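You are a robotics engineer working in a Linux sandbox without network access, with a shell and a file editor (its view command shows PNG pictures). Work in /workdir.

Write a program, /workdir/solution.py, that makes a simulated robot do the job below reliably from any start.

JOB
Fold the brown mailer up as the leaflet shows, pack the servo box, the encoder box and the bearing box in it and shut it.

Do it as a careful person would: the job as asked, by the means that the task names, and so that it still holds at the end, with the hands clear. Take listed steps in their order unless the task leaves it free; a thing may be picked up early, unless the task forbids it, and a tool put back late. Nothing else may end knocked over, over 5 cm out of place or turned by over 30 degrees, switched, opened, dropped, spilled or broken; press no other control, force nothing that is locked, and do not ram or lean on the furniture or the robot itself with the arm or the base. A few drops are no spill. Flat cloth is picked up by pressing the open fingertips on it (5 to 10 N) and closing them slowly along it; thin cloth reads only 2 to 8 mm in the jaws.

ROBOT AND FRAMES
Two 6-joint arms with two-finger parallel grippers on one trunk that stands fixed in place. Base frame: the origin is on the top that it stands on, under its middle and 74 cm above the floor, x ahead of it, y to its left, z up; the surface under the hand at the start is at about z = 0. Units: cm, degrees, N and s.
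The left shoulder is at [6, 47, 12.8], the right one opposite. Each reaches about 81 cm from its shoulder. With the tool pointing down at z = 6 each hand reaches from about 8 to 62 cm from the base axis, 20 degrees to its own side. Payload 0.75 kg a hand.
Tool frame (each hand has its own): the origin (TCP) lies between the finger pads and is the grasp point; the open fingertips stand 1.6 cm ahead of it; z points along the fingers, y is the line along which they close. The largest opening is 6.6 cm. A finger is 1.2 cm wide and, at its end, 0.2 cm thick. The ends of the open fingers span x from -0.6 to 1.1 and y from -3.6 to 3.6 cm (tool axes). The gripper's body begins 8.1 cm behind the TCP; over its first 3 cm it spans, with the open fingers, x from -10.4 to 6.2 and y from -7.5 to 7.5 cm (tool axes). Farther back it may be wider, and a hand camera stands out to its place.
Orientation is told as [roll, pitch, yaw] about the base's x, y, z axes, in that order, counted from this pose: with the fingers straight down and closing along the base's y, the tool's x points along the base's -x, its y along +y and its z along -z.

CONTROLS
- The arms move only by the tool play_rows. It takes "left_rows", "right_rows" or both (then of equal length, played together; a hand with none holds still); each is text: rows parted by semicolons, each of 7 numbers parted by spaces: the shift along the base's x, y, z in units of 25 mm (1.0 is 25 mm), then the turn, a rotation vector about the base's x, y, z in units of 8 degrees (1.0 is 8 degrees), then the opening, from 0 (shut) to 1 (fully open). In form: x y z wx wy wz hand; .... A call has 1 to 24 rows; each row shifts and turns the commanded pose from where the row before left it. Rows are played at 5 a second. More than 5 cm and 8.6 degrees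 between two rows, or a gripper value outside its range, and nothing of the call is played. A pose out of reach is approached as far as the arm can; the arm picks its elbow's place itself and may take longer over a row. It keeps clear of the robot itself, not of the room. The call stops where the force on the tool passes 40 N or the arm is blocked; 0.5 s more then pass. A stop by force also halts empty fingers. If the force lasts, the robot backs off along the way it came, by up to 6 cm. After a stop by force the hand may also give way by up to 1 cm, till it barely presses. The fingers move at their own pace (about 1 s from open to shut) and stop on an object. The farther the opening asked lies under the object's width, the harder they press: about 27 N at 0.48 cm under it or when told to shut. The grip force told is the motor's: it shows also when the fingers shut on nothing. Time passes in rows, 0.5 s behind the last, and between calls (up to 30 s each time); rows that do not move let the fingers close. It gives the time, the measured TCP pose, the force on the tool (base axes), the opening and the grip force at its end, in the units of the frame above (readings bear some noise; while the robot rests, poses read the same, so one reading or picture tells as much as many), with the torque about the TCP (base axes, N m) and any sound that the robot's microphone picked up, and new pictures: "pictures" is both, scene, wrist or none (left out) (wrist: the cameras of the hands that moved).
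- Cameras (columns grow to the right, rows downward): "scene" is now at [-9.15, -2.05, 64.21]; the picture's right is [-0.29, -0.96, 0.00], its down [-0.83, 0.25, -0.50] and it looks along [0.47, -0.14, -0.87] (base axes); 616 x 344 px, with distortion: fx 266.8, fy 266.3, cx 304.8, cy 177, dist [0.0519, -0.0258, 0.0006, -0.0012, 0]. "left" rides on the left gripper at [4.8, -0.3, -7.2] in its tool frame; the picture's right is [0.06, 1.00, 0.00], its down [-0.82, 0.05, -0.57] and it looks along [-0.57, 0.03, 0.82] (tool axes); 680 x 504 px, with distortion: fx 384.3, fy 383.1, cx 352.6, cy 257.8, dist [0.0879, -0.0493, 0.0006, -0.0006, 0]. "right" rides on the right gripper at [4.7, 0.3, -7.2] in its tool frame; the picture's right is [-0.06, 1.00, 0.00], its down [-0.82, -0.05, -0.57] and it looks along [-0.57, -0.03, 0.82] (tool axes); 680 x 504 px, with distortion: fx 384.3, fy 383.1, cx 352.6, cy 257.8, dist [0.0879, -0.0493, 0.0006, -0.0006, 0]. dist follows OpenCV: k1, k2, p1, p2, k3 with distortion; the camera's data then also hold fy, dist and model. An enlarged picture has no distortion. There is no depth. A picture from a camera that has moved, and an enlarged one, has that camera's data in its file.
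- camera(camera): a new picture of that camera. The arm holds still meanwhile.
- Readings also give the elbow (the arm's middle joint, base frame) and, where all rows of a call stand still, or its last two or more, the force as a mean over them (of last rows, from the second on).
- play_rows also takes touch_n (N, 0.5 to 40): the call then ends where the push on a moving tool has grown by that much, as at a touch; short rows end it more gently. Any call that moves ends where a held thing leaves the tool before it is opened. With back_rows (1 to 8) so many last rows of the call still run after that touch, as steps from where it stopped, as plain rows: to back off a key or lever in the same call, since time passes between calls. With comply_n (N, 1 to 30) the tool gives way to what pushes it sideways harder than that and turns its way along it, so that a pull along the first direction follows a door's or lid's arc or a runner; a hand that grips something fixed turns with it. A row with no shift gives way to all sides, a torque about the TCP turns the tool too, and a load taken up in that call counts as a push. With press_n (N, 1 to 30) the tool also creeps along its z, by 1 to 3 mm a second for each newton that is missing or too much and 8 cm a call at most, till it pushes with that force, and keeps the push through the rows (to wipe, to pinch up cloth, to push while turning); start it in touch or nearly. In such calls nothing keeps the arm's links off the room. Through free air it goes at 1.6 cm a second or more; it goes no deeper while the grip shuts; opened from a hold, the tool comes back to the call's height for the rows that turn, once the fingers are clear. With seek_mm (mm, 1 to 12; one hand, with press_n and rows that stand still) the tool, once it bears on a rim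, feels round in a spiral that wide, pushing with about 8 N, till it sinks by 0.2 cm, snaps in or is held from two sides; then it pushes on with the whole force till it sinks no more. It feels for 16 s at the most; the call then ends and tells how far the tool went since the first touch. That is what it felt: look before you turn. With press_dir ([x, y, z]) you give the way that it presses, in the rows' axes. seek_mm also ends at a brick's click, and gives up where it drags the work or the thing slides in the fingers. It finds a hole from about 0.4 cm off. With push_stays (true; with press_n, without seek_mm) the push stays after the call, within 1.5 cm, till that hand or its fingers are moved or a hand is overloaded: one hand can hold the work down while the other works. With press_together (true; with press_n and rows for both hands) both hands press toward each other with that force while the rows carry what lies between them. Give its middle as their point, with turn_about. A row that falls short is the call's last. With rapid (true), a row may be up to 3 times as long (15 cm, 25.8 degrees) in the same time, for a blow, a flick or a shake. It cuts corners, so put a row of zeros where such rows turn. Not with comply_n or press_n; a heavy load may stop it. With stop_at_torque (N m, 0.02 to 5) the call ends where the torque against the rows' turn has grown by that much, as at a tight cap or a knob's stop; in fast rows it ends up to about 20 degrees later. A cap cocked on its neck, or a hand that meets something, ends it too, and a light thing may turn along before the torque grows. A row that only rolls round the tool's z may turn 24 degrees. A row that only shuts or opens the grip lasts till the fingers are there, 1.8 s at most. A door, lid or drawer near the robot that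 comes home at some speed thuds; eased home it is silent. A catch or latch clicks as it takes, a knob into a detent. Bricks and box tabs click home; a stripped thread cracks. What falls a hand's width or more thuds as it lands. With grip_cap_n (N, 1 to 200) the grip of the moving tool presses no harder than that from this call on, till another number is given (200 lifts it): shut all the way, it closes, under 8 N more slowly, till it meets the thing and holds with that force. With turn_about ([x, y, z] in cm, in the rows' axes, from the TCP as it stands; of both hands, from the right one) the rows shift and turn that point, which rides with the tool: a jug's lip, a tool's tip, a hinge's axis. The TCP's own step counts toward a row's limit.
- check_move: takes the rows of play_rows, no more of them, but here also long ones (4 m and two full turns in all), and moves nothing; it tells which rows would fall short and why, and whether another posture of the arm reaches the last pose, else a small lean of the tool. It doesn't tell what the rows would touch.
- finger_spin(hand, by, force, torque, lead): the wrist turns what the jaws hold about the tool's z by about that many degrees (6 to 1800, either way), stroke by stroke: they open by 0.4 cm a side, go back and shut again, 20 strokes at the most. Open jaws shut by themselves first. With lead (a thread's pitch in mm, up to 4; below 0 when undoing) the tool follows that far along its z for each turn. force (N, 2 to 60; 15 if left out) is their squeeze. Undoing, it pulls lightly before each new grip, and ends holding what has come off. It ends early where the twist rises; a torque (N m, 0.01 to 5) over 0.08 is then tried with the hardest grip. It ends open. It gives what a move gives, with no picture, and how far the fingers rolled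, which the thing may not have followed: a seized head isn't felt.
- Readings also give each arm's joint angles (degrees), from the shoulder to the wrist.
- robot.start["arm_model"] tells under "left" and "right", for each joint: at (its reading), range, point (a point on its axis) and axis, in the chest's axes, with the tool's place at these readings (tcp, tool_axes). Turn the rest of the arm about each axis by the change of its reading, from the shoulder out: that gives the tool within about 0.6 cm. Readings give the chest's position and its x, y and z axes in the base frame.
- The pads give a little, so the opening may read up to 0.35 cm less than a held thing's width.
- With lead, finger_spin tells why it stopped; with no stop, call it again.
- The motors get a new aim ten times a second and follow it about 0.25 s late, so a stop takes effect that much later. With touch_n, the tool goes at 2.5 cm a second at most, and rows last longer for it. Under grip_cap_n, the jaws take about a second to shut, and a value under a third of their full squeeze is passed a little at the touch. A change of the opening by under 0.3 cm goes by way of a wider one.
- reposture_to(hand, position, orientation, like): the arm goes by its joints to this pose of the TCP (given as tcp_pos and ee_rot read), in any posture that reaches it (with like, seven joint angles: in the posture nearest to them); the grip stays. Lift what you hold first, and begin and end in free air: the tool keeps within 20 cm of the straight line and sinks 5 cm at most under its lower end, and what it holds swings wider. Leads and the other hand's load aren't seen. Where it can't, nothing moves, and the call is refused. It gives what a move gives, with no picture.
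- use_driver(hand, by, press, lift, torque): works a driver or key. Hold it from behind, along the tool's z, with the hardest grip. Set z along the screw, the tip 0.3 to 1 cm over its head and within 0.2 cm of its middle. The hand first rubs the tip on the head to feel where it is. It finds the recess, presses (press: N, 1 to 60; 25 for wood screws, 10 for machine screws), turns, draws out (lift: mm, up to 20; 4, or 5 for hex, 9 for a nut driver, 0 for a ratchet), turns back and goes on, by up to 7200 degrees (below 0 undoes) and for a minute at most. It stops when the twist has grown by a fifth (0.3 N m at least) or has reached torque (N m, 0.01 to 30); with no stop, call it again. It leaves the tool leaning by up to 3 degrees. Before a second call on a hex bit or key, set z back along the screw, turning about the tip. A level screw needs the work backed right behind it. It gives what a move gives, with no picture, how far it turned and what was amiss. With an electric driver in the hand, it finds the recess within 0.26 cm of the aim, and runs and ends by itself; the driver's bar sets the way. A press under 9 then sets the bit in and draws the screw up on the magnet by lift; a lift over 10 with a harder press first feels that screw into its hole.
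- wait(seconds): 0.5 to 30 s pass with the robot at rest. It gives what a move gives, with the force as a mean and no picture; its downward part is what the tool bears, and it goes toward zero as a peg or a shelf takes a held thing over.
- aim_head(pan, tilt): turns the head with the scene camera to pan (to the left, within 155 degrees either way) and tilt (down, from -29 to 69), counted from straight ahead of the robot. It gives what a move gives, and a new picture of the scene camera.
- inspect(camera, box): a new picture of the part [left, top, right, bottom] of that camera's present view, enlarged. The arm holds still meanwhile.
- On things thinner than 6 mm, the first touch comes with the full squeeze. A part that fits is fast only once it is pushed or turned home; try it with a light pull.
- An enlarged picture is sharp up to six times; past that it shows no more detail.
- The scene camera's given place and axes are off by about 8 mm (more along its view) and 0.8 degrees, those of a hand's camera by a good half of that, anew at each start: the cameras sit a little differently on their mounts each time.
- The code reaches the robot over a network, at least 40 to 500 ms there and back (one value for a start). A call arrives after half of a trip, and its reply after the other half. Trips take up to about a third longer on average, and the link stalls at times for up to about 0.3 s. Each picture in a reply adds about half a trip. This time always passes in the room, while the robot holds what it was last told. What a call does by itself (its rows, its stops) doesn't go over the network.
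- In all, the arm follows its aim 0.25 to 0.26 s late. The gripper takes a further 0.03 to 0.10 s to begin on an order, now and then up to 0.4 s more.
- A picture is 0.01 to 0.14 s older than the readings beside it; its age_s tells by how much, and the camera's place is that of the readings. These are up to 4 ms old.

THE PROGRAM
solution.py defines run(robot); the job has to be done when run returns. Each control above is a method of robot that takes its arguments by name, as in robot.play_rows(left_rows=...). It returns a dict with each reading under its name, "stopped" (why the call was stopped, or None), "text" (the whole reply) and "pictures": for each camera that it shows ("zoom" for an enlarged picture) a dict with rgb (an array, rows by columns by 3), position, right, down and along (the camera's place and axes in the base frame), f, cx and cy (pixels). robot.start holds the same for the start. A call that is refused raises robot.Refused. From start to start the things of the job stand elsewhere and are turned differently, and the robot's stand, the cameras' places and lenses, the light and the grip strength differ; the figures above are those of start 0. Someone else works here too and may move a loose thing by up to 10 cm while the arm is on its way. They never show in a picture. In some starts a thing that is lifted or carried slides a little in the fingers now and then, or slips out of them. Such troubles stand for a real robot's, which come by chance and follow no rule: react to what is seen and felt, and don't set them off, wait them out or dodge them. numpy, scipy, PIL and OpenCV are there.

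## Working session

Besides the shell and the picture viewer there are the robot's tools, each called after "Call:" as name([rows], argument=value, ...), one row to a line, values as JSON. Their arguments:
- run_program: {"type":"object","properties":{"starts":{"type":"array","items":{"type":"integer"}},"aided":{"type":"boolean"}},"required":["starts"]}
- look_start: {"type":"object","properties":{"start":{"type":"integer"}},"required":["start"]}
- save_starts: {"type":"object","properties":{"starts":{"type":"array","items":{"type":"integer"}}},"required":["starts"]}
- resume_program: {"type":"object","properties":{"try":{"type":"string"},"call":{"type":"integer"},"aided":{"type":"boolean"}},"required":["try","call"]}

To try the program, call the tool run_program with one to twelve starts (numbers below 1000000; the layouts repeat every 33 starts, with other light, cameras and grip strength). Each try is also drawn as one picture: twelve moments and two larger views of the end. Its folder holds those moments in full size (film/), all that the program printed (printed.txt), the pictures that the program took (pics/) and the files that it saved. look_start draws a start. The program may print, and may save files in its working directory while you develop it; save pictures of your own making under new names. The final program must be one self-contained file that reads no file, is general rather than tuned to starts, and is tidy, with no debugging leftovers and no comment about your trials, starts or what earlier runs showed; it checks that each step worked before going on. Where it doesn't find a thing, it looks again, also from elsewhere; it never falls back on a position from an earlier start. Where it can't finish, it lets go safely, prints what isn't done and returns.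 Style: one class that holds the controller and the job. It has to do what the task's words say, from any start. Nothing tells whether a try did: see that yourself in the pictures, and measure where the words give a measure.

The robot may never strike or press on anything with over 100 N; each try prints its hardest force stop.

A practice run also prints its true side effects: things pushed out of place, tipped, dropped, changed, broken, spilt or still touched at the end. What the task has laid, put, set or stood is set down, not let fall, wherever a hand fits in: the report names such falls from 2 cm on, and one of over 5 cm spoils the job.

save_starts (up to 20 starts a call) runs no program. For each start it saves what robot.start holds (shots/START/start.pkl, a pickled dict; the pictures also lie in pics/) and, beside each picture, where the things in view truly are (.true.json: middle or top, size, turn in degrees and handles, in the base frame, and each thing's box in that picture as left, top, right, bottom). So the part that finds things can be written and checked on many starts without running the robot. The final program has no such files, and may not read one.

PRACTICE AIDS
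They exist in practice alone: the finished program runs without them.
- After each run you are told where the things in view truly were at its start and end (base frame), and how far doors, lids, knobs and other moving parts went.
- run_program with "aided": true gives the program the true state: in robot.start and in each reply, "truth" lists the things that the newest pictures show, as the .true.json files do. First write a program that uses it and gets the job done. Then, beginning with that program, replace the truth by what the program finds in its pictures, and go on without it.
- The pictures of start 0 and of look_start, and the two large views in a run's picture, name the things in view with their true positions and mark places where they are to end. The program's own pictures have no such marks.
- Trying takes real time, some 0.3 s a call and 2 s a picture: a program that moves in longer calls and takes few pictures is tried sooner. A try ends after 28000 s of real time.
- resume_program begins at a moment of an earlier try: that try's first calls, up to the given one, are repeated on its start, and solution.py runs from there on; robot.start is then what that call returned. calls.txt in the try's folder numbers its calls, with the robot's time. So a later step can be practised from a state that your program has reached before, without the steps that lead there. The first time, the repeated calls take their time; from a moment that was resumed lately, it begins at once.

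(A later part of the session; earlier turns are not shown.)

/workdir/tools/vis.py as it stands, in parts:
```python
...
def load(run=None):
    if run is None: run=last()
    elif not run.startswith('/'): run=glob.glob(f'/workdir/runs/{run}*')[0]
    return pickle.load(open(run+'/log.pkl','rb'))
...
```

```bash
cd /workdir && cat src/20_motion.py; cat tools/dry.py; cat /tmp/scan.py
```

```text
class MailerJob:
    """The controller of both arms and the job that it does with them."""

    def __init__(self, robot):
        self.robot = robot
        self.reply = robot.start
        self.arms = {hand: self.describe_arm(hand) for hand in HANDS}
        self.mounts = {camera: np.zeros(6) for camera in (*HANDS, "scene")}
        self.state = dict.fromkeys([*PANELS, "x", "y", "yaw"], 0.0)
        self.edge = FAR_EDGE
        self.clicks = 0
        self.packed, self.missed = set(), set()
        self.cameras = {hand: self.view(hand, robot.start["pictures"][hand]) for hand in HANDS}
        self.overview = None

    # ---------------------------------------------------------------- readings

    def describe_arm(self, hand):
        """An arm's geometry, and what the controller keeps track of for it.

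        Its joints read q, are meant to be at goal, and are told to go to aim; offsets are their readings' errors.
        """
        start = self.robot.start
        model, chest = start["arm_model"][hand], np.array(start["chest position"])
        axes = np.array(model["axis"])[JOINTS]
        arm = SimpleNamespace(
            at=np.array(model["at"])[JOINTS], limits=np.array(model["range"])[JOINTS],
            points=np.array(model["point"])[JOINTS] + chest, axes=axes / np.linalg.norm(axes, axis=1)[:, None],
            tcp=np.array(model["tcp"]) + chest, tool=Rotation.from_matrix(np.array(model["tool_axes"]).T).as_matrix(),
            offsets=np.zeros(6), opening=start[hand + "_opening"], trust=0.0, loaded=False, pressing=False, pin=None)
        arm.q = arm.at.copy()
        arm.aim = arm.q - SAG_PER_NM * weight_torque(arm, arm.q)
        arm.asked = min(arm.opening, FULL_OPENING)
        arm.goal = arm.q.copy()
        return arm

    def call(self, name, **args):
        """Calls a control and takes in the readings that come back. Any stop ends the holding hand's push."""
        try:
            reply = getattr(self.robot, name)(**args)
        except self.robot.Refused as refusal:
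            raise RuntimeError(f"{name} was refused: {refusal}") from refusal
        self.clicks += str(reply.get("heard")).count("click")
        if "left_tcp_pos" not in reply:
            return reply
        self.reply, trouble = reply, reply["stopped"]
        for hand, arm in self.arms.items():
            q = np.array(reply[hand + "_joint angles"])[JOINTS]
            exact, _ = inverse(arm, np.array(reply[hand + "_tcp_pos"]), read_axes(reply[hand + "_ee_rot"]), q)
            arm.q = exact if np.abs(exact - q).max() < 0.5 else q
            arm.opening = reply[hand + "_opening"]
            if reply["stopped"]:
                self.rest(hand)
                arm.pin = None
            elif arm.pin and hand + "_still pressing with" not in reply:
                arm.pin, trouble = None, f"the {hand} hand has lost its hold on the mailer"
        if trouble and not (name == "play_rows" and "left the tool" in trouble):
            raise RuntimeError(trouble)
        return reply

    def pose(self, hand):
        """Where the middle of the fingertips truly is, and the tool's axes."""
        arm = self.arms[hand]
        tcp, tool = forward(arm, arm.q + arm.offsets)[:2]
        return tcp + TIP * tool[:, 2], tool

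    def goal(self, hand):
        """The fingertips' pose that the last move was meant to end in."""
        arm = self.arms[hand]
        tcp, tool = forward(arm, arm.goal + arm.offsets)[:2]
        return tcp + TIP * tool[:, 2], tool

    # ---------------------------------------------------------------- motion

    def line(self, hand, poses, step=2.5):
        """Joint path, with openings, along straight lines through poses.

        A pose is a place for the fingertips, or a tuple (place, axes, opening). What it leaves out stays as it is.
        """
        arm = self.arms[hand]
        (tip, tool), opening, q = self.goal(hand), arm.asked, arm.goal + arm.offsets
        path = []
        for pose in poses:
            to_tip, to_tool, to_opening = ((pose if isinstance(pose, tuple) else (pose,)) + STAY)[:3]
            to_tip = tip if to_tip is None else np.asarray(to_tip, float)
            to_tool = tool if to_tool is None else to_tool
            opening = opening if to_opening is None else to_opening
            swing = to_rotvec(to_tool @ tool.T)
            count = int(np.ceil(max(np.linalg.norm(to_tip - tip) / step, np.linalg.norm(swing) / 5, 1e-9)))
            for share in np.arange(1, count + 1) / count:
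                axes = from_rotvec(swing * share) @ tool
                q, error = inverse(arm, tip + (to_tip - tip) * share - TIP * axes[:, 2], axes, q)
                if error > 0.3 or np.any(np.abs(q - arm.offsets - arm.limits.mean(1)) > np.ptp(arm.limits, axis=1) / 2):
                    raise RuntimeError(f"the {hand} hand cannot reach {np.round(to_tip, 1)}")
                path.append((q - arm.offsets, opening))
            tip, tool = to_tip, to_tool
        return path

    def posture(self, hand, tip, tool, bend=1):
        """Joint angles that bring the fingertips to a pose, with the wrist bent down (1) or up (-1)."""
        arm = self.arms[hand]
        for roll in (0, 90, -90):
            q, error = inverse(arm, tip - TIP * tool[:, 2], tool, vec(*arm.at[:3], roll, arm.at[4], 0))
            if sin(q[4]) * bend < 0:
                q[3:] = q[3] + 180, -q[4], q[5] + 180
            q = (q - arm.offsets + 180) % 360 - 180
            if error < 0.05 and np.all((arm.limits[:, 0] < q) & (q < arm.limits[:, 1])):
                return q
        raise RuntimeError(f"the {hand} hand cannot reach {np.round(tip, 1)}")

    def swing(self, hand, corners, opening):
        """Joint path on which all joints turn evenly from one set of angles to the next."""
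        arm, path = self.arms[hand], []
        for start, end in zip(corners, corners[1:]):
            poses = [forward(arm, q)[:2] for q in np.linspace(start, end, 11)]
            pace = max(max(np.linalg.norm(b[0] - a[0]) / 3.5, np.linalg.norm(to_rotvec(b[1] @ a[1].T)) / 6.5)
                       for a, b in zip(poses, poses[1:]))
            count = int(np.ceil(max(10 * pace, np.abs(end - start).max() / 9, 1)))
            path += [(q, opening) for q in np.linspace(start, end, count + 1)[1:]]
        return path

    def room(self, hand, opening):
        """A function that tells how far an arm at given joint angles is from everything else."""
        arm, other = self.arms[hand], self.arms[OTHER[hand]]
        rots, shifts = stacked_poses(self.state)
        lows, highs = (np.array([np.r_[pick(panel.outline, axis=0), 0] for panel in PANELS.values()])[:, None]
                       for pick in (np.min, np.max))
        others, other_radii = arm_spheres(other, other.q, other.opening)

        def clearance(q):
            centres, radii = arm_spheres(arm, q, opening)
            local = (centres - shifts[:, None]) @ rots
            card = np.linalg.norm(local - np.clip(local, lows, highs), axis=2).min(0) - CARD / 2
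            table = np.hypot(np.maximum(centres[:, 0] - self.edge, 0), np.maximum(centres[:, 2] - 1, 0))
            mast = np.hypot(centres[:, 0], centres[:, 1]) - MAST
            base = np.linalg.norm(centres - arm.points[1] * vec(1, 1, 0), axis=1) - BASE
            hands = (cdist(centres, others) - other_radii).min(1)
            overhang = centres[len(HAND), 0] + 2 - self.edge if arm.loaded else -np.inf
            return min((np.min([card, table, mast, base, hands], axis=0) - radii).min(), -overhang)
        return clearance

    def route(self, hand, end, opening):
        """Corners of a short way by the joints to the given angles that keeps clear of everything."""
        arm = self.arms[hand]
        start, clearance = arm.goal, self.room(hand, max(opening, arm.opening))
        ends = [(q, clearance(q)) for q in (start, end)]

        def length(corners):
            return np.linalg.norm(np.diff(corners, axis=0) * REACH_PER_DEGREE, axis=1).sum()

        def is_clear(a, b):
            count = int(length([a, b]) / 1.2) + 2
            for share in (0.5 + 0.618 * np.arange(count)) % 1:
                q = a + (b - a) * share
                needed = min([1.6] + [gap - 0.15 + 0.1 * length([q, at]) for at, gap in ends])
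                if clearance(q) < needed or q[4] * np.sign(end[4]) < min(12, abs(start[4]), abs(end[4])):
                    return False
            return True

        random = np.random.default_rng(0)
        low, high = arm.limits[:, 0] + 3, np.minimum(arm.limits[:, 1] - 3, FOLDED)
        ways = [[start, end]]
        for spread in np.linspace(4, 30, 500):
            detour = spread * (random.normal(size=6) * vec(0.8, 0.6, 0.9, 0.6, 0.6, 0.6) - vec(0, 0.5, 0, 0, 0, 0))
            shares = random.choice([[0, 1], [0, 0], [1, 1], [0.5, 0.5], [0.2, 0.8]])
            vias = [np.clip(start + (end - start) * share + detour, low, high) for share in set(shares)]
            ways.append([start, *sorted(vias, key=lambda q: length([start, q])), end])
        for corners in sorted(ways, key=length):
            if all(is_clear(a, b) for a, b in zip(corners, corners[1:])):
                return corners
        raise RuntimeError(f"the {hand} hand finds no free way")

    def rows(self, arm, path, sliding):
        """Rows that make the arm follow a joint path, with its sag made up for, and its lag unless it is sliding."""
        tcp, tool = forward(arm, arm.aim)[:2]
        last, rows = arm.q, []
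        torque = weight_torque(arm, last)
        side = np.clip((arm.aim + SAG_PER_NM * torque - last) / (DEAD_BAND + DEAD_BAND_PER_NM * abs(torque)), -1, 1)
        lead = arm.aim + SAG_PER_NM * weight_torque(arm, arm.goal) - arm.goal
        for q, opening in path:
            torque = weight_torque(arm, q)
            side = np.clip(side + (q - last) / 0.06, -1, 1)
            aim = q + (lead if sliding else side * (DEAD_BAND + DEAD_BAND_PER_NM * abs(torque))) - SAG_PER_NM * torque
            to_tcp, to_tool = forward(arm, aim)[:2]
            shift, swing = to_tcp - tcp, to_rotvec(to_tool @ tool.T)
            excess = max(1, np.linalg.norm(shift) / 4.9, np.linalg.norm(swing) / 8.5)
            shift, swing = shift / excess, swing / excess
            tcp, tool, last = tcp + shift, from_rotvec(swing) @ tool, q
            rows.append(" ".join(f"{v:.4f}" for v in (*shift / 2.5, *swing / 8, opening / FULL_OPENING)))
        arm.aim = inverse(arm, tcp, tool, aim)[0]
        arm.goal, arm.asked = path[-1]
        return ";".join(rows)

    def play(self, paths, free=False, sliding=False, **options):
        """Plays joint paths, one for each hand named, and goes on where card has only slid off a finger.

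        In free air, what an arm misses corrects its aim.
        """
        length = max(len(path) for path in paths.values())
        paths = {hand: path + path[-1:] * (length - len(path)) for hand, path in paths.items()}
        first = 0
        while first < length:
            before = {hand: self.arms[hand].q for hand in paths}
            rows = {hand + "_rows": self.rows(self.arms[hand], path[first:first + 24], sliding)
                    for hand, path in paths.items()}
            reply = self.call("play_rows", **rows, **options)
            if reply["stopped"]:
                for hand in paths:
                    if self.arms[hand].loaded:
                        self.arms[hand].loaded = False
                        raise RuntimeError("the box has slipped from the fingers")
                first += max(int(re.search(r"row (\d+)", reply["stopped"])[1]) - 1, 1)
                continue
            first += 24
            for hand in paths:
                arm, fell_short = self.arms[hand], any(key.startswith(hand + " hand out of reach") for key in reply)
                if fell_short and np.linalg.norm(self.pose(hand)[0] - self.goal(hand)[0]) > 2.5:
                    self.rest(hand)
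                    raise RuntimeError(f"the {hand} hand falls short of its way")
                if free or fell_short:
                    moved = np.abs(arm.q - before[hand]) > 0.3
                    arm.aim += np.where(moved, (arm.q - arm.goal) * (1 - 0.7 * arm.trust), 0)
                    arm.trust = max(arm.trust, float(moved[:3].all()))

    def rest(self, hand):
        """Takes the place where an arm has come to rest as its goal."""
        arm = self.arms[hand]
        arm.aim = arm.q - SAG_PER_NM * weight_torque(arm, arm.q)
        arm.goal, arm.trust = arm.q.copy(), 0.0

    def go(self, hand, tip, tool, opening=None, bend=1):
        """Moves through free air to a pose. The wrist bends over to its other side far from everything."""
        arm = self.arms[hand]
        end = self.posture(hand, np.asarray(tip, float), tool, bend)
        opening = arm.asked if opening is None else opening
        if end[4] * arm.q[4] < 0:
            before, after = (vec(25, -10, 115, 0, 35 * side, 0) for side in (-bend, bend))
            self.play({hand: self.swing(hand, self.route(hand, before, opening), opening)}, free=True)
            tcp, axes = forward(arm, after)[:2]
            angles = Rotation.from_matrix(axes @ np.diag([-1.0, 1, -1])).as_euler("xyz", degrees=True)
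            self.call("reposture_to", hand=hand, position=tcp.tolist(), orientation=angles.tolist(),
                      like=np.insert(after, 2, 0).tolist())
            arm.aim, arm.goal, arm.trust = after, arm.q.copy(), 0.0
        self.play({hand: self.swing(hand, self.route(hand, end, opening), opening)}, free=True)

    def move(self, hand, *poses, step=2.5, free=False, **options):
        """Moves a hand along straight lines through poses, by a step at most in each row."""
        self.play({hand: self.line(hand, poses, step)}, free, **options)

    def ease(self, hand, tip, tool, opening):
        """How comfortable a pose is for an arm: above zero it is within reach, off its limits and clear."""
        arm = self.arms[hand]
        try:
            q = self.posture(hand, tip, tool)
        except RuntimeError:
            return -np.inf
        stretch = np.linalg.norm(forward(arm, q)[2][4] - arm.points[1])
        spare = np.minimum(q - arm.limits[:, 0], np.minimum(arm.limits[:, 1], FOLDED + 4) - q).min()
        return min((56 - stretch) / 2, (q[4] - 15) / 5, spare / 5, self.room(hand, opening)(q) + 1.5)

    def back_out(self, hand, distance=9.0):
        """Takes the push off a hand and draws it back along its fingers, or else straight up."""
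        arm = self.arms[hand]
        if arm.pressing:
            arm.pressing, arm.pin = False, None
            self.move(hand, *[STAY] * 6, press_n=1, press_dir=DOWN)
            self.rest(hand)
            self.move(hand, self.pose(hand)[0] + 1.5 * Z, step=0.5, free=True)
        tip, tool = self.goal(hand)
        try:
            path = self.line(hand, [tip - distance * tool[:, 2]], 1.5)
        except RuntimeError:
            path = self.line(hand, [tip + distance / 2 * Z], 1.5)
        self.play({hand: path}, free=True)

    def stand_by(self, hand):
        """Takes a hand to its own side of the table, out of the other's way and the camera's."""
        if self.arms[hand].pressing:
            self.back_out(hand)
        tip = vec(28, 42 * SIDES[hand], 21)
        if np.linalg.norm(self.pose(hand)[0] - tip) > 3:
            self.go(hand, tip, leaning(Z, X))
"""dry.py starts... : the whole job against a perfect robot and perfect outcomes (reach, planner, clearance)"""
exec(open('/workdir/tools/lib.py').read())
import os,inspect,traceback
EDGES=dict(enumerate((39.9,39.1,39.3,39.5,34.4,39.1,38.3,34.3,39.2,38.7,34,33.8,39.1,38.9,38.7,39.3,39.5,38.9,33.6,38.8)))
SAID=set()
class Dry(MailerJob):
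    def __init__(s,n):
        d=pickle.load(open(f'/workdir/shots/{n}/start.pkl','rb')); super().__init__(SimpleNamespace(start=d)); s.n=n; s.calls=s.pics=0; s.said=set()
        T=json.load(open(glob.glob(f'/workdir/shots/{n}/pics/*scene.true.json')[0])); s.T=T if isinstance(T,list) else T.get('things',T)
        s.boxes={t['name']:SimpleNamespace(place=vec(*t['centre'][:2],0),yaw=t['yaw']) for t in s.T if t['name'] in BOXES}
    def who(s): return [f.function for f in inspect.stack(0)[2:9] if f.function not in('call','play','move','<lambda>','act','ensure')][:2]
    def call(s,name,**a):
        s.calls+=1
        if name=='reposture_to': s.arms[a['hand']].q=np.array(a['like'])[JOINTS]
        if name=='aim_head': return s.robot.start
    def look(s,c,box=None): s.pics+=1
    def look_at(s,p): s.pics+=1
    def play(s,paths,free=False,**o):
        if o.get("grip_cap_n"): s.clicks=2
        s.sum=getattr(s,'sum',0)+sum(np.abs(q).sum()+op for p in paths.values() for q,op in p)+free+len(repr(o))
        for h,p in paths.items():
            a=s.arms[h]; qs=np.array([q for q,_ in p]); reach=max(np.linalg.norm(forward(a,q)[2][4]-a.points[1]) for q in qs); w=[]
            if reach>56.5 and 'stand_by' not in s.who(): w+=['reach %.0f'%reach]
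            if np.abs(qs[:,4]).min()<11.5: w+=['q4 %.0f'%np.abs(qs[:,4]).min()]
            if qs[:,2].max()>162: w+=['folded %.0f'%qs[:,2].max()]
            if np.abs(np.diff(np.vstack([a.q,qs]),axis=0)).max()>17: w+=['jump']
            b=s.arms[OTHER[h]]; C,R=arm_spheres(b,b.q,b.opening); g=m=99
            for q,op in p[::2]+p[-1:]:
                c,r=arm_spheres(a,q,op); g=min(g,(cdist(c,C)-R-r[:,None]).min()); m=min(m,(np.hypot(c[:,0],c[:,1])-r).min())
            if g<.5 and len(paths)==1: w+=['hands %.1f'%g]
            if m<4.5: w+=['mast %.1f'%m]
            if w and (h,*s.who(),w[0][:4]) not in SAID: SAID.add((h,*s.who(),w[0][:4])); print('  ',s.n,h,s.who(),*w,qs[-1].round())
            if os.environ.get('V'): print('     ',h,s.who(),len(p),qs[-1].round())
            a.q=a.goal=p[-1][0]; a.asked=a.opening=p[-1][1]
            if a.asked==0: a.opening=BOXES[s.held].width if a.loaded or 'pick' in s.who() else .3 if "shift" in [f.function for f in inspect.stack(0)[:10]] else 0
        s.calls+=(len(p)+23)//24
    def prepare(s):
        s.cameras={h:s.view(h,s.robot.start['pictures'][h]) for h in HANDS}; s.state=true_state(s.T,s.state)
        for h in HANDS: s.stand_by(h)
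        if os.environ.get('CAL'):
            for h in HANDS:
                for p in s.calibration_poses(h,9): s.go(h,*p,6.6)
                s.stand_by(h)
        s.edge=float(os.environ.get("EDGE") or EDGES[s.n])
    def locate(s,angles=None,others=(),hand=None,target=None):
        s.best_state=lambda v,g,sp:(s.state,1); super().locate(angles,others,hand,target)
    def find_boxes(s,names): s.pics+=1; return {n:s.boxes[n] for n in names}
    def spot_box(s,v,name,*a,**k): return s.boxes[name]
    def pick(s,hand,name,*a): s.held=name; return super().pick(hand,name,*a)
    def draw_out(s,*a): print("  ",s.n,"draw_out"); return super().draw_out(*a)
    def set_down(s,hand,tip,*a):
        super().set_down(hand,tip,*a); y=s.pose(hand)[1][:,1]; s.boxes[s.held]=SimpleNamespace(place=tip*vec(1,1,0),yaw=np.degrees(np.arctan2(y[1],y[0]))+90)
    def ensure(s,what,done,act,measure,**k):
        def w():
            try: act()
            except RuntimeError as e: print('  ',s.n,'TROUBLE',what,e,[f.name for f in traceback.extract_tb(e.__traceback__)][1:6]); raise
        super().ensure(what,done,w,measure,**k)
for n in map(int,sys.argv[1:]):
    t=time.time(); J=Dry(n); J.run(); print(n,'calls',J.calls,'pics',J.pics,'sum %.3f'%J.sum,'%.0fs'%(time.time()-t),flush=True)
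exec(open('/workdir/tools/lib.py').read())
def poses(J,u):
    def scoop(y,z):
        sh=cos(u)*J.way(0,cos(31),sin(31))+sin(u)*J.way(1,0,0); tool=leaning(sh,J.way(-1,0,0))
        return J.at(-11.6,y,z)+3.3*tool[:,1]*np.sign(tool[2,1]),tool,6.6
    def fork(angle):
        inward,upward=between(angle,(14,31,-u),(30,23,-u*.6),(45,13,4),(60,2,8),(75,-3,12),(90,-5,14),(110,-15,16),(125,-24,14))
        up,inside=J.way(-cos(angle),0,sin(angle)),J.way(sin(angle),0,cos(angle))
        tool=leaning(cos(upward)*(J.way(0,cos(inward),0)+sin(inward)*inside)+sin(upward)*up,up)
        gap=.15+max(0,2*np.tan(np.radians(inward-5))); lower=J.at(-WALL_X,8.5,CARD/2)+5.9*up-gap*inside
        return lower+3.3*tool[:,1]*np.sign(tool[:,1]@inside),tool,6.6
    A=list(range(14,121,5))
    return [scoop(21,12),scoop(19.5,3),scoop(18,.7),scoop(15,.7),scoop(12.5,.7)]+[fork(a) for a in A],[{}]*5+[dict(back=a) for a in A]
for edge,y,yaw,u in [(39,-17,0,0),(34,-20.3,0,0),(29.4,-20.3,0,0),(29.4,-22.5,0,20),(29.4,-23,-5,12),(29.4,-23,-8,10),(29.4,-24,-8,10),(29.4,-23,-10,0),(29.4,-23,-12,0),(29.4,-23,-15,0),(29.4,-24,-15,0),(29.4,-22,-12,8)]:
  for dx in (0,) if yaw==0 else (0,1.5):
    x=edge-4.5-dx; J=job(4,edge,x=x,y=y,yaw=yaw)
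    pin=(J.at(0,4,.6),leaning(J.way(0.55,-0.45,0.7),J.way(1,0.5,0)),0); a=J.arms['right']; a.q=a.goal=J.posture('right',*pin[:2]); a.opening=0
    P,S=poses(J,u); j=judge(J,'left',P,-1,states=S); m=b=99
    for back in range(0,121,5):
        J.state['back']=back; r=J.rim(); hi=r[r[:,2]>2.5]
        if len(hi): m=min(m,np.hypot(hi[:,0],hi[:,1]).min())
        b=min(b,np.hypot(r[:,0]-6,r[:,1]+47).min())
    J.state['back']=0
    print((edge,round(x,1),y,yaw,u),'hand-mast %.1f card-mast %.1f card-base %.1f ear behind edge %.1f press beyond %.1f pin behind %.1f | q4 %.0f lim %.0f fold %.0f reach %.0f'%(j['mast'],m,b,edge-J.at(-11.6,16.75,0)[0],J.at(9,2,0)[0]-edge,edge-J.at(0,4,0)[0],j['q4'],j['lim'],j['fold'],j['reach']))
```

```bash
cd /workdir && cat tools/lib.py; ls shots/20/pics; python3 - <<'E'
import json,glob
T=json.load(open(glob.glob('/workdir/shots/20/pics/*scene.true.json')[0]))
T=T if isinstance(T,list) else T.get('things',T)
for t in T: print({k:v for k,v in t.items() if k in('name','centre','yaw','size')})
E
```

```text
import sys,glob,pickle,json,time,numpy as np,cv2
sys.path.insert(0,'/workdir/tools')
from vis import grid,load
exec(''.join(open(f).read() for f in sorted(glob.glob('/workdir/src/*.py'))))
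np.set_printoptions(precision=2,suppress=True,linewidth=200)
def true_state(truth,state):
    state=dict(state)
    for t in truth:
        if t['name']=='brown mailer': state.update(x=t['centre'][0],y=t['centre'][1],yaw=t['yaw']-90)
        elif 'now' in t:
            n=t['name'][13:].replace('lid wing','wing').replace('wall top','top').replace(' wall','').replace('tuck flap','tuck')
            state[n.replace('left','R').replace('right','left').replace('R','right')]=t['now']
    return state
def draw(J,view,rgb,state,reach=4):
    m=J.match(view,state,reach); im=np.ascontiguousarray(rgb.copy()); rots,shifts=stacked_poses(state)
    P=turned(rots[RIM_PANEL],RIM_PLACE)+shifts[RIM_PANEL]
    for u in J.project(view,P)[::2]:
        if abs(u).max()<3000: cv2.circle(im,(int(u[0]+.5),int(u[1]+.5)),0,(90,90,255),-1)
    if m:
        for u,w in zip(m.pixels,m.weight): cv2.circle(im,(int(u[0]+.5),int(u[1]+.5)),1,(0,255,0) if w>.6 else (255,255,0),-1)
    return im
def job(n=1,edge=39.1,**state):
    d=pickle.load(open(f'/workdir/shots/{n}/start.pkl','rb')); J=MailerJob(SimpleNamespace(start=d)); J.edge=edge; J.state.update(state)
    for h in HANDS: a=J.arms[h]; a.q=a.goal=J.posture(h,vec(28,42*SIDES[h],21),leaning(Z,X))
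    return J
def judge(J,hand,poses,bend=1,skip=3.5,states=None):
    """worst: limit margin, |q4|, reach, fold, card clearance (beyond skip from the tip), table, mast, other hand, biggest joint step per cm"""
    arm,other=J.arms[hand],J.arms[OTHER[hand]]; C,R=arm_spheres(other,other.q,other.opening); out=[]; q=None
    lows,highs=(np.array([np.r_[pick(p.outline,axis=0),0] for p in PANELS.values()])[:,None] for pick in (np.min,np.max))
    for i,(tip,tool,op) in enumerate(poses):
        if q is None:
            try: q=J.posture(hand,tip,tool,bend)
            except RuntimeError: return None
        q0=q; q,e=inverse(arm,tip-TIP*tool[:,2],tool,q)
        if e>.3: return None
        rots,shifts=stacked_poses({**J.state,**(states[i] if states else {})}); c,r=arm_spheres(arm,q,op); far=((c-tip)@tool[:,2]<-skip)|(np.linalg.norm(c-tip,axis=1)>12)
        loc=(c-shifts[:,None])@rots; card=np.linalg.norm(loc-np.clip(loc,lows,highs),axis=2).min(0)-.15-r
        tab=np.hypot(np.maximum(c[:,0]-J.edge,0),np.maximum(c[:,2],0))-r
        out.append((np.minimum(q-arm.limits[:,0],arm.limits[:,1]-q).min(),abs(q[4]),-np.linalg.norm(forward(arm,q)[2][4]-arm.points[1]),-q[2],card[far].min(),tab[far].min(),(np.hypot(c[:,0],c[:,1])-r).min(),(cdist(c,C)-R-r[:,None]).min(),-np.abs(q-q0).max()))
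    o=np.array(out).min(0); return dict(zip('lim q4 reach fold card table mast hand step'.split(),np.round(o*[1,1,-1,-1,1,1,1,1,-1],1)))
def merit(j): return -99 if j is None else min(j['lim']/8,(j['q4']-12)/5,(57-j['reach'])/2,(166-j['fold'])/4,j['card']*1.5,j['table']*1.5,(j['mast']-3)/1.5,j['hand']/1.5)
def fmt(j): return 'None' if j is None else ' '.join('%s=%g'%kv for kv in j.items())
class Run:
    def __init__(s,run):
        s.dir=sorted(glob.glob(f'/workdir/runs/{run}*' if run[-1]!='/' else f'/workdir/runs/{run[:-1]}'))[0]; s.log=pickle.load(open(s.dir+'/log.pkl','rb')); s.snaps=pickle.load(open(s.dir+'/snaps.pkl','rb'))
    def at(s,n): return next(e for e in s.log if e['n']==n)
    def next_state(s,n): return next((e for e in s.log if e['n']>n and not e['pictures']),s.log[-1])['state']
    def job(s,n):
        J=MailerJob.__new__(MailerJob); k=min([k for k in s.snaps if k>=n] or [max(s.snaps)]); import copy; J.__dict__.update(copy.deepcopy(s.snaps[k])); e=s.at(n); J.state=dict(e['state'])
        for h,(q,g,op,off) in e['arms'].items(): a=J.arms[h]; a.q,a.goal,a.opening=q,g,op
        return J
    def view(s,J,e):
        (k,p),=e['pictures'].items(); p=dict(p,rgb=cv2.imdecode(p['rgb'],1)[...,::-1].copy()); v=J.view(e['args'].get('camera','scene'),p)
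        return v,(p['rgb'] if p.get('dist') is None else cv2.undistort(p['rgb'],v.lens,vec(*p['dist'])))
000_left.json
000_left.png
000_left.true.json
000_right.json
000_right.png
000_right.true.json
000_scene.json
000_scene.png
000_scene.true.json
{'name': 'brown mailer', 'centre': [13.4, -4.2, 0.2], 'size': [21.6, 13.3, 0.3], 'yaw': 90.0}
{'name': 'servo box', 'centre': [21.2, -37.5, 0.9], 'size': [6.2, 4.4, 1.7], 'yaw': -13.0}
{'name': 'brown mailer inside', 'size': [17.2, 10.6], 'yaw': 90.0}
{'name': 'encoder box', 'centre': [18.4, 28.8, 0.8], 'size': [7.0, 4.0, 1.6], 'yaw': 170.0}
{'name': 'bearing box', 'centre': [8.6, 30.3, 0.8], 'size': [5.6, 3.4, 1.6], 'yaw': 128.0}
{'name': 'brown mailer right front ear', 'centre': [23.6, 9.2, 0.2]}
{'name': 'brown mailer front wall', 'centre': [23.6, -4.3, 0.2]}
{'name': 'brown mailer left front ear', 'centre': [23.5, -17.8, 0.2]}
{'name': 'brown mailer left outer wall', 'centre': [13.3, -18.7, 0.2]}
{'name': 'brown mailer right inner wall', 'centre': [13.5, 18.2, 0.2]}
{'name': 'brown mailer right wall top', 'centre': [13.4, 14.2, 0.2]}
{'name': 'brown mailer left wall top', 'centre': [13.3, -22.7, 0.2]}
{'name': 'brown mailer right outer wall', 'centre': [13.4, 10.3, 0.2]}
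{'name': 'brown mailer left inner wall', 'centre': [13.3, -26.7, 0.2]}
{'name': 'brown mailer back wall', 'centre': [3.0, -4.2, 0.2]}
{'name': 'brown mailer left back ear', 'centre': [3.1, -17.7, 0.2]}
```

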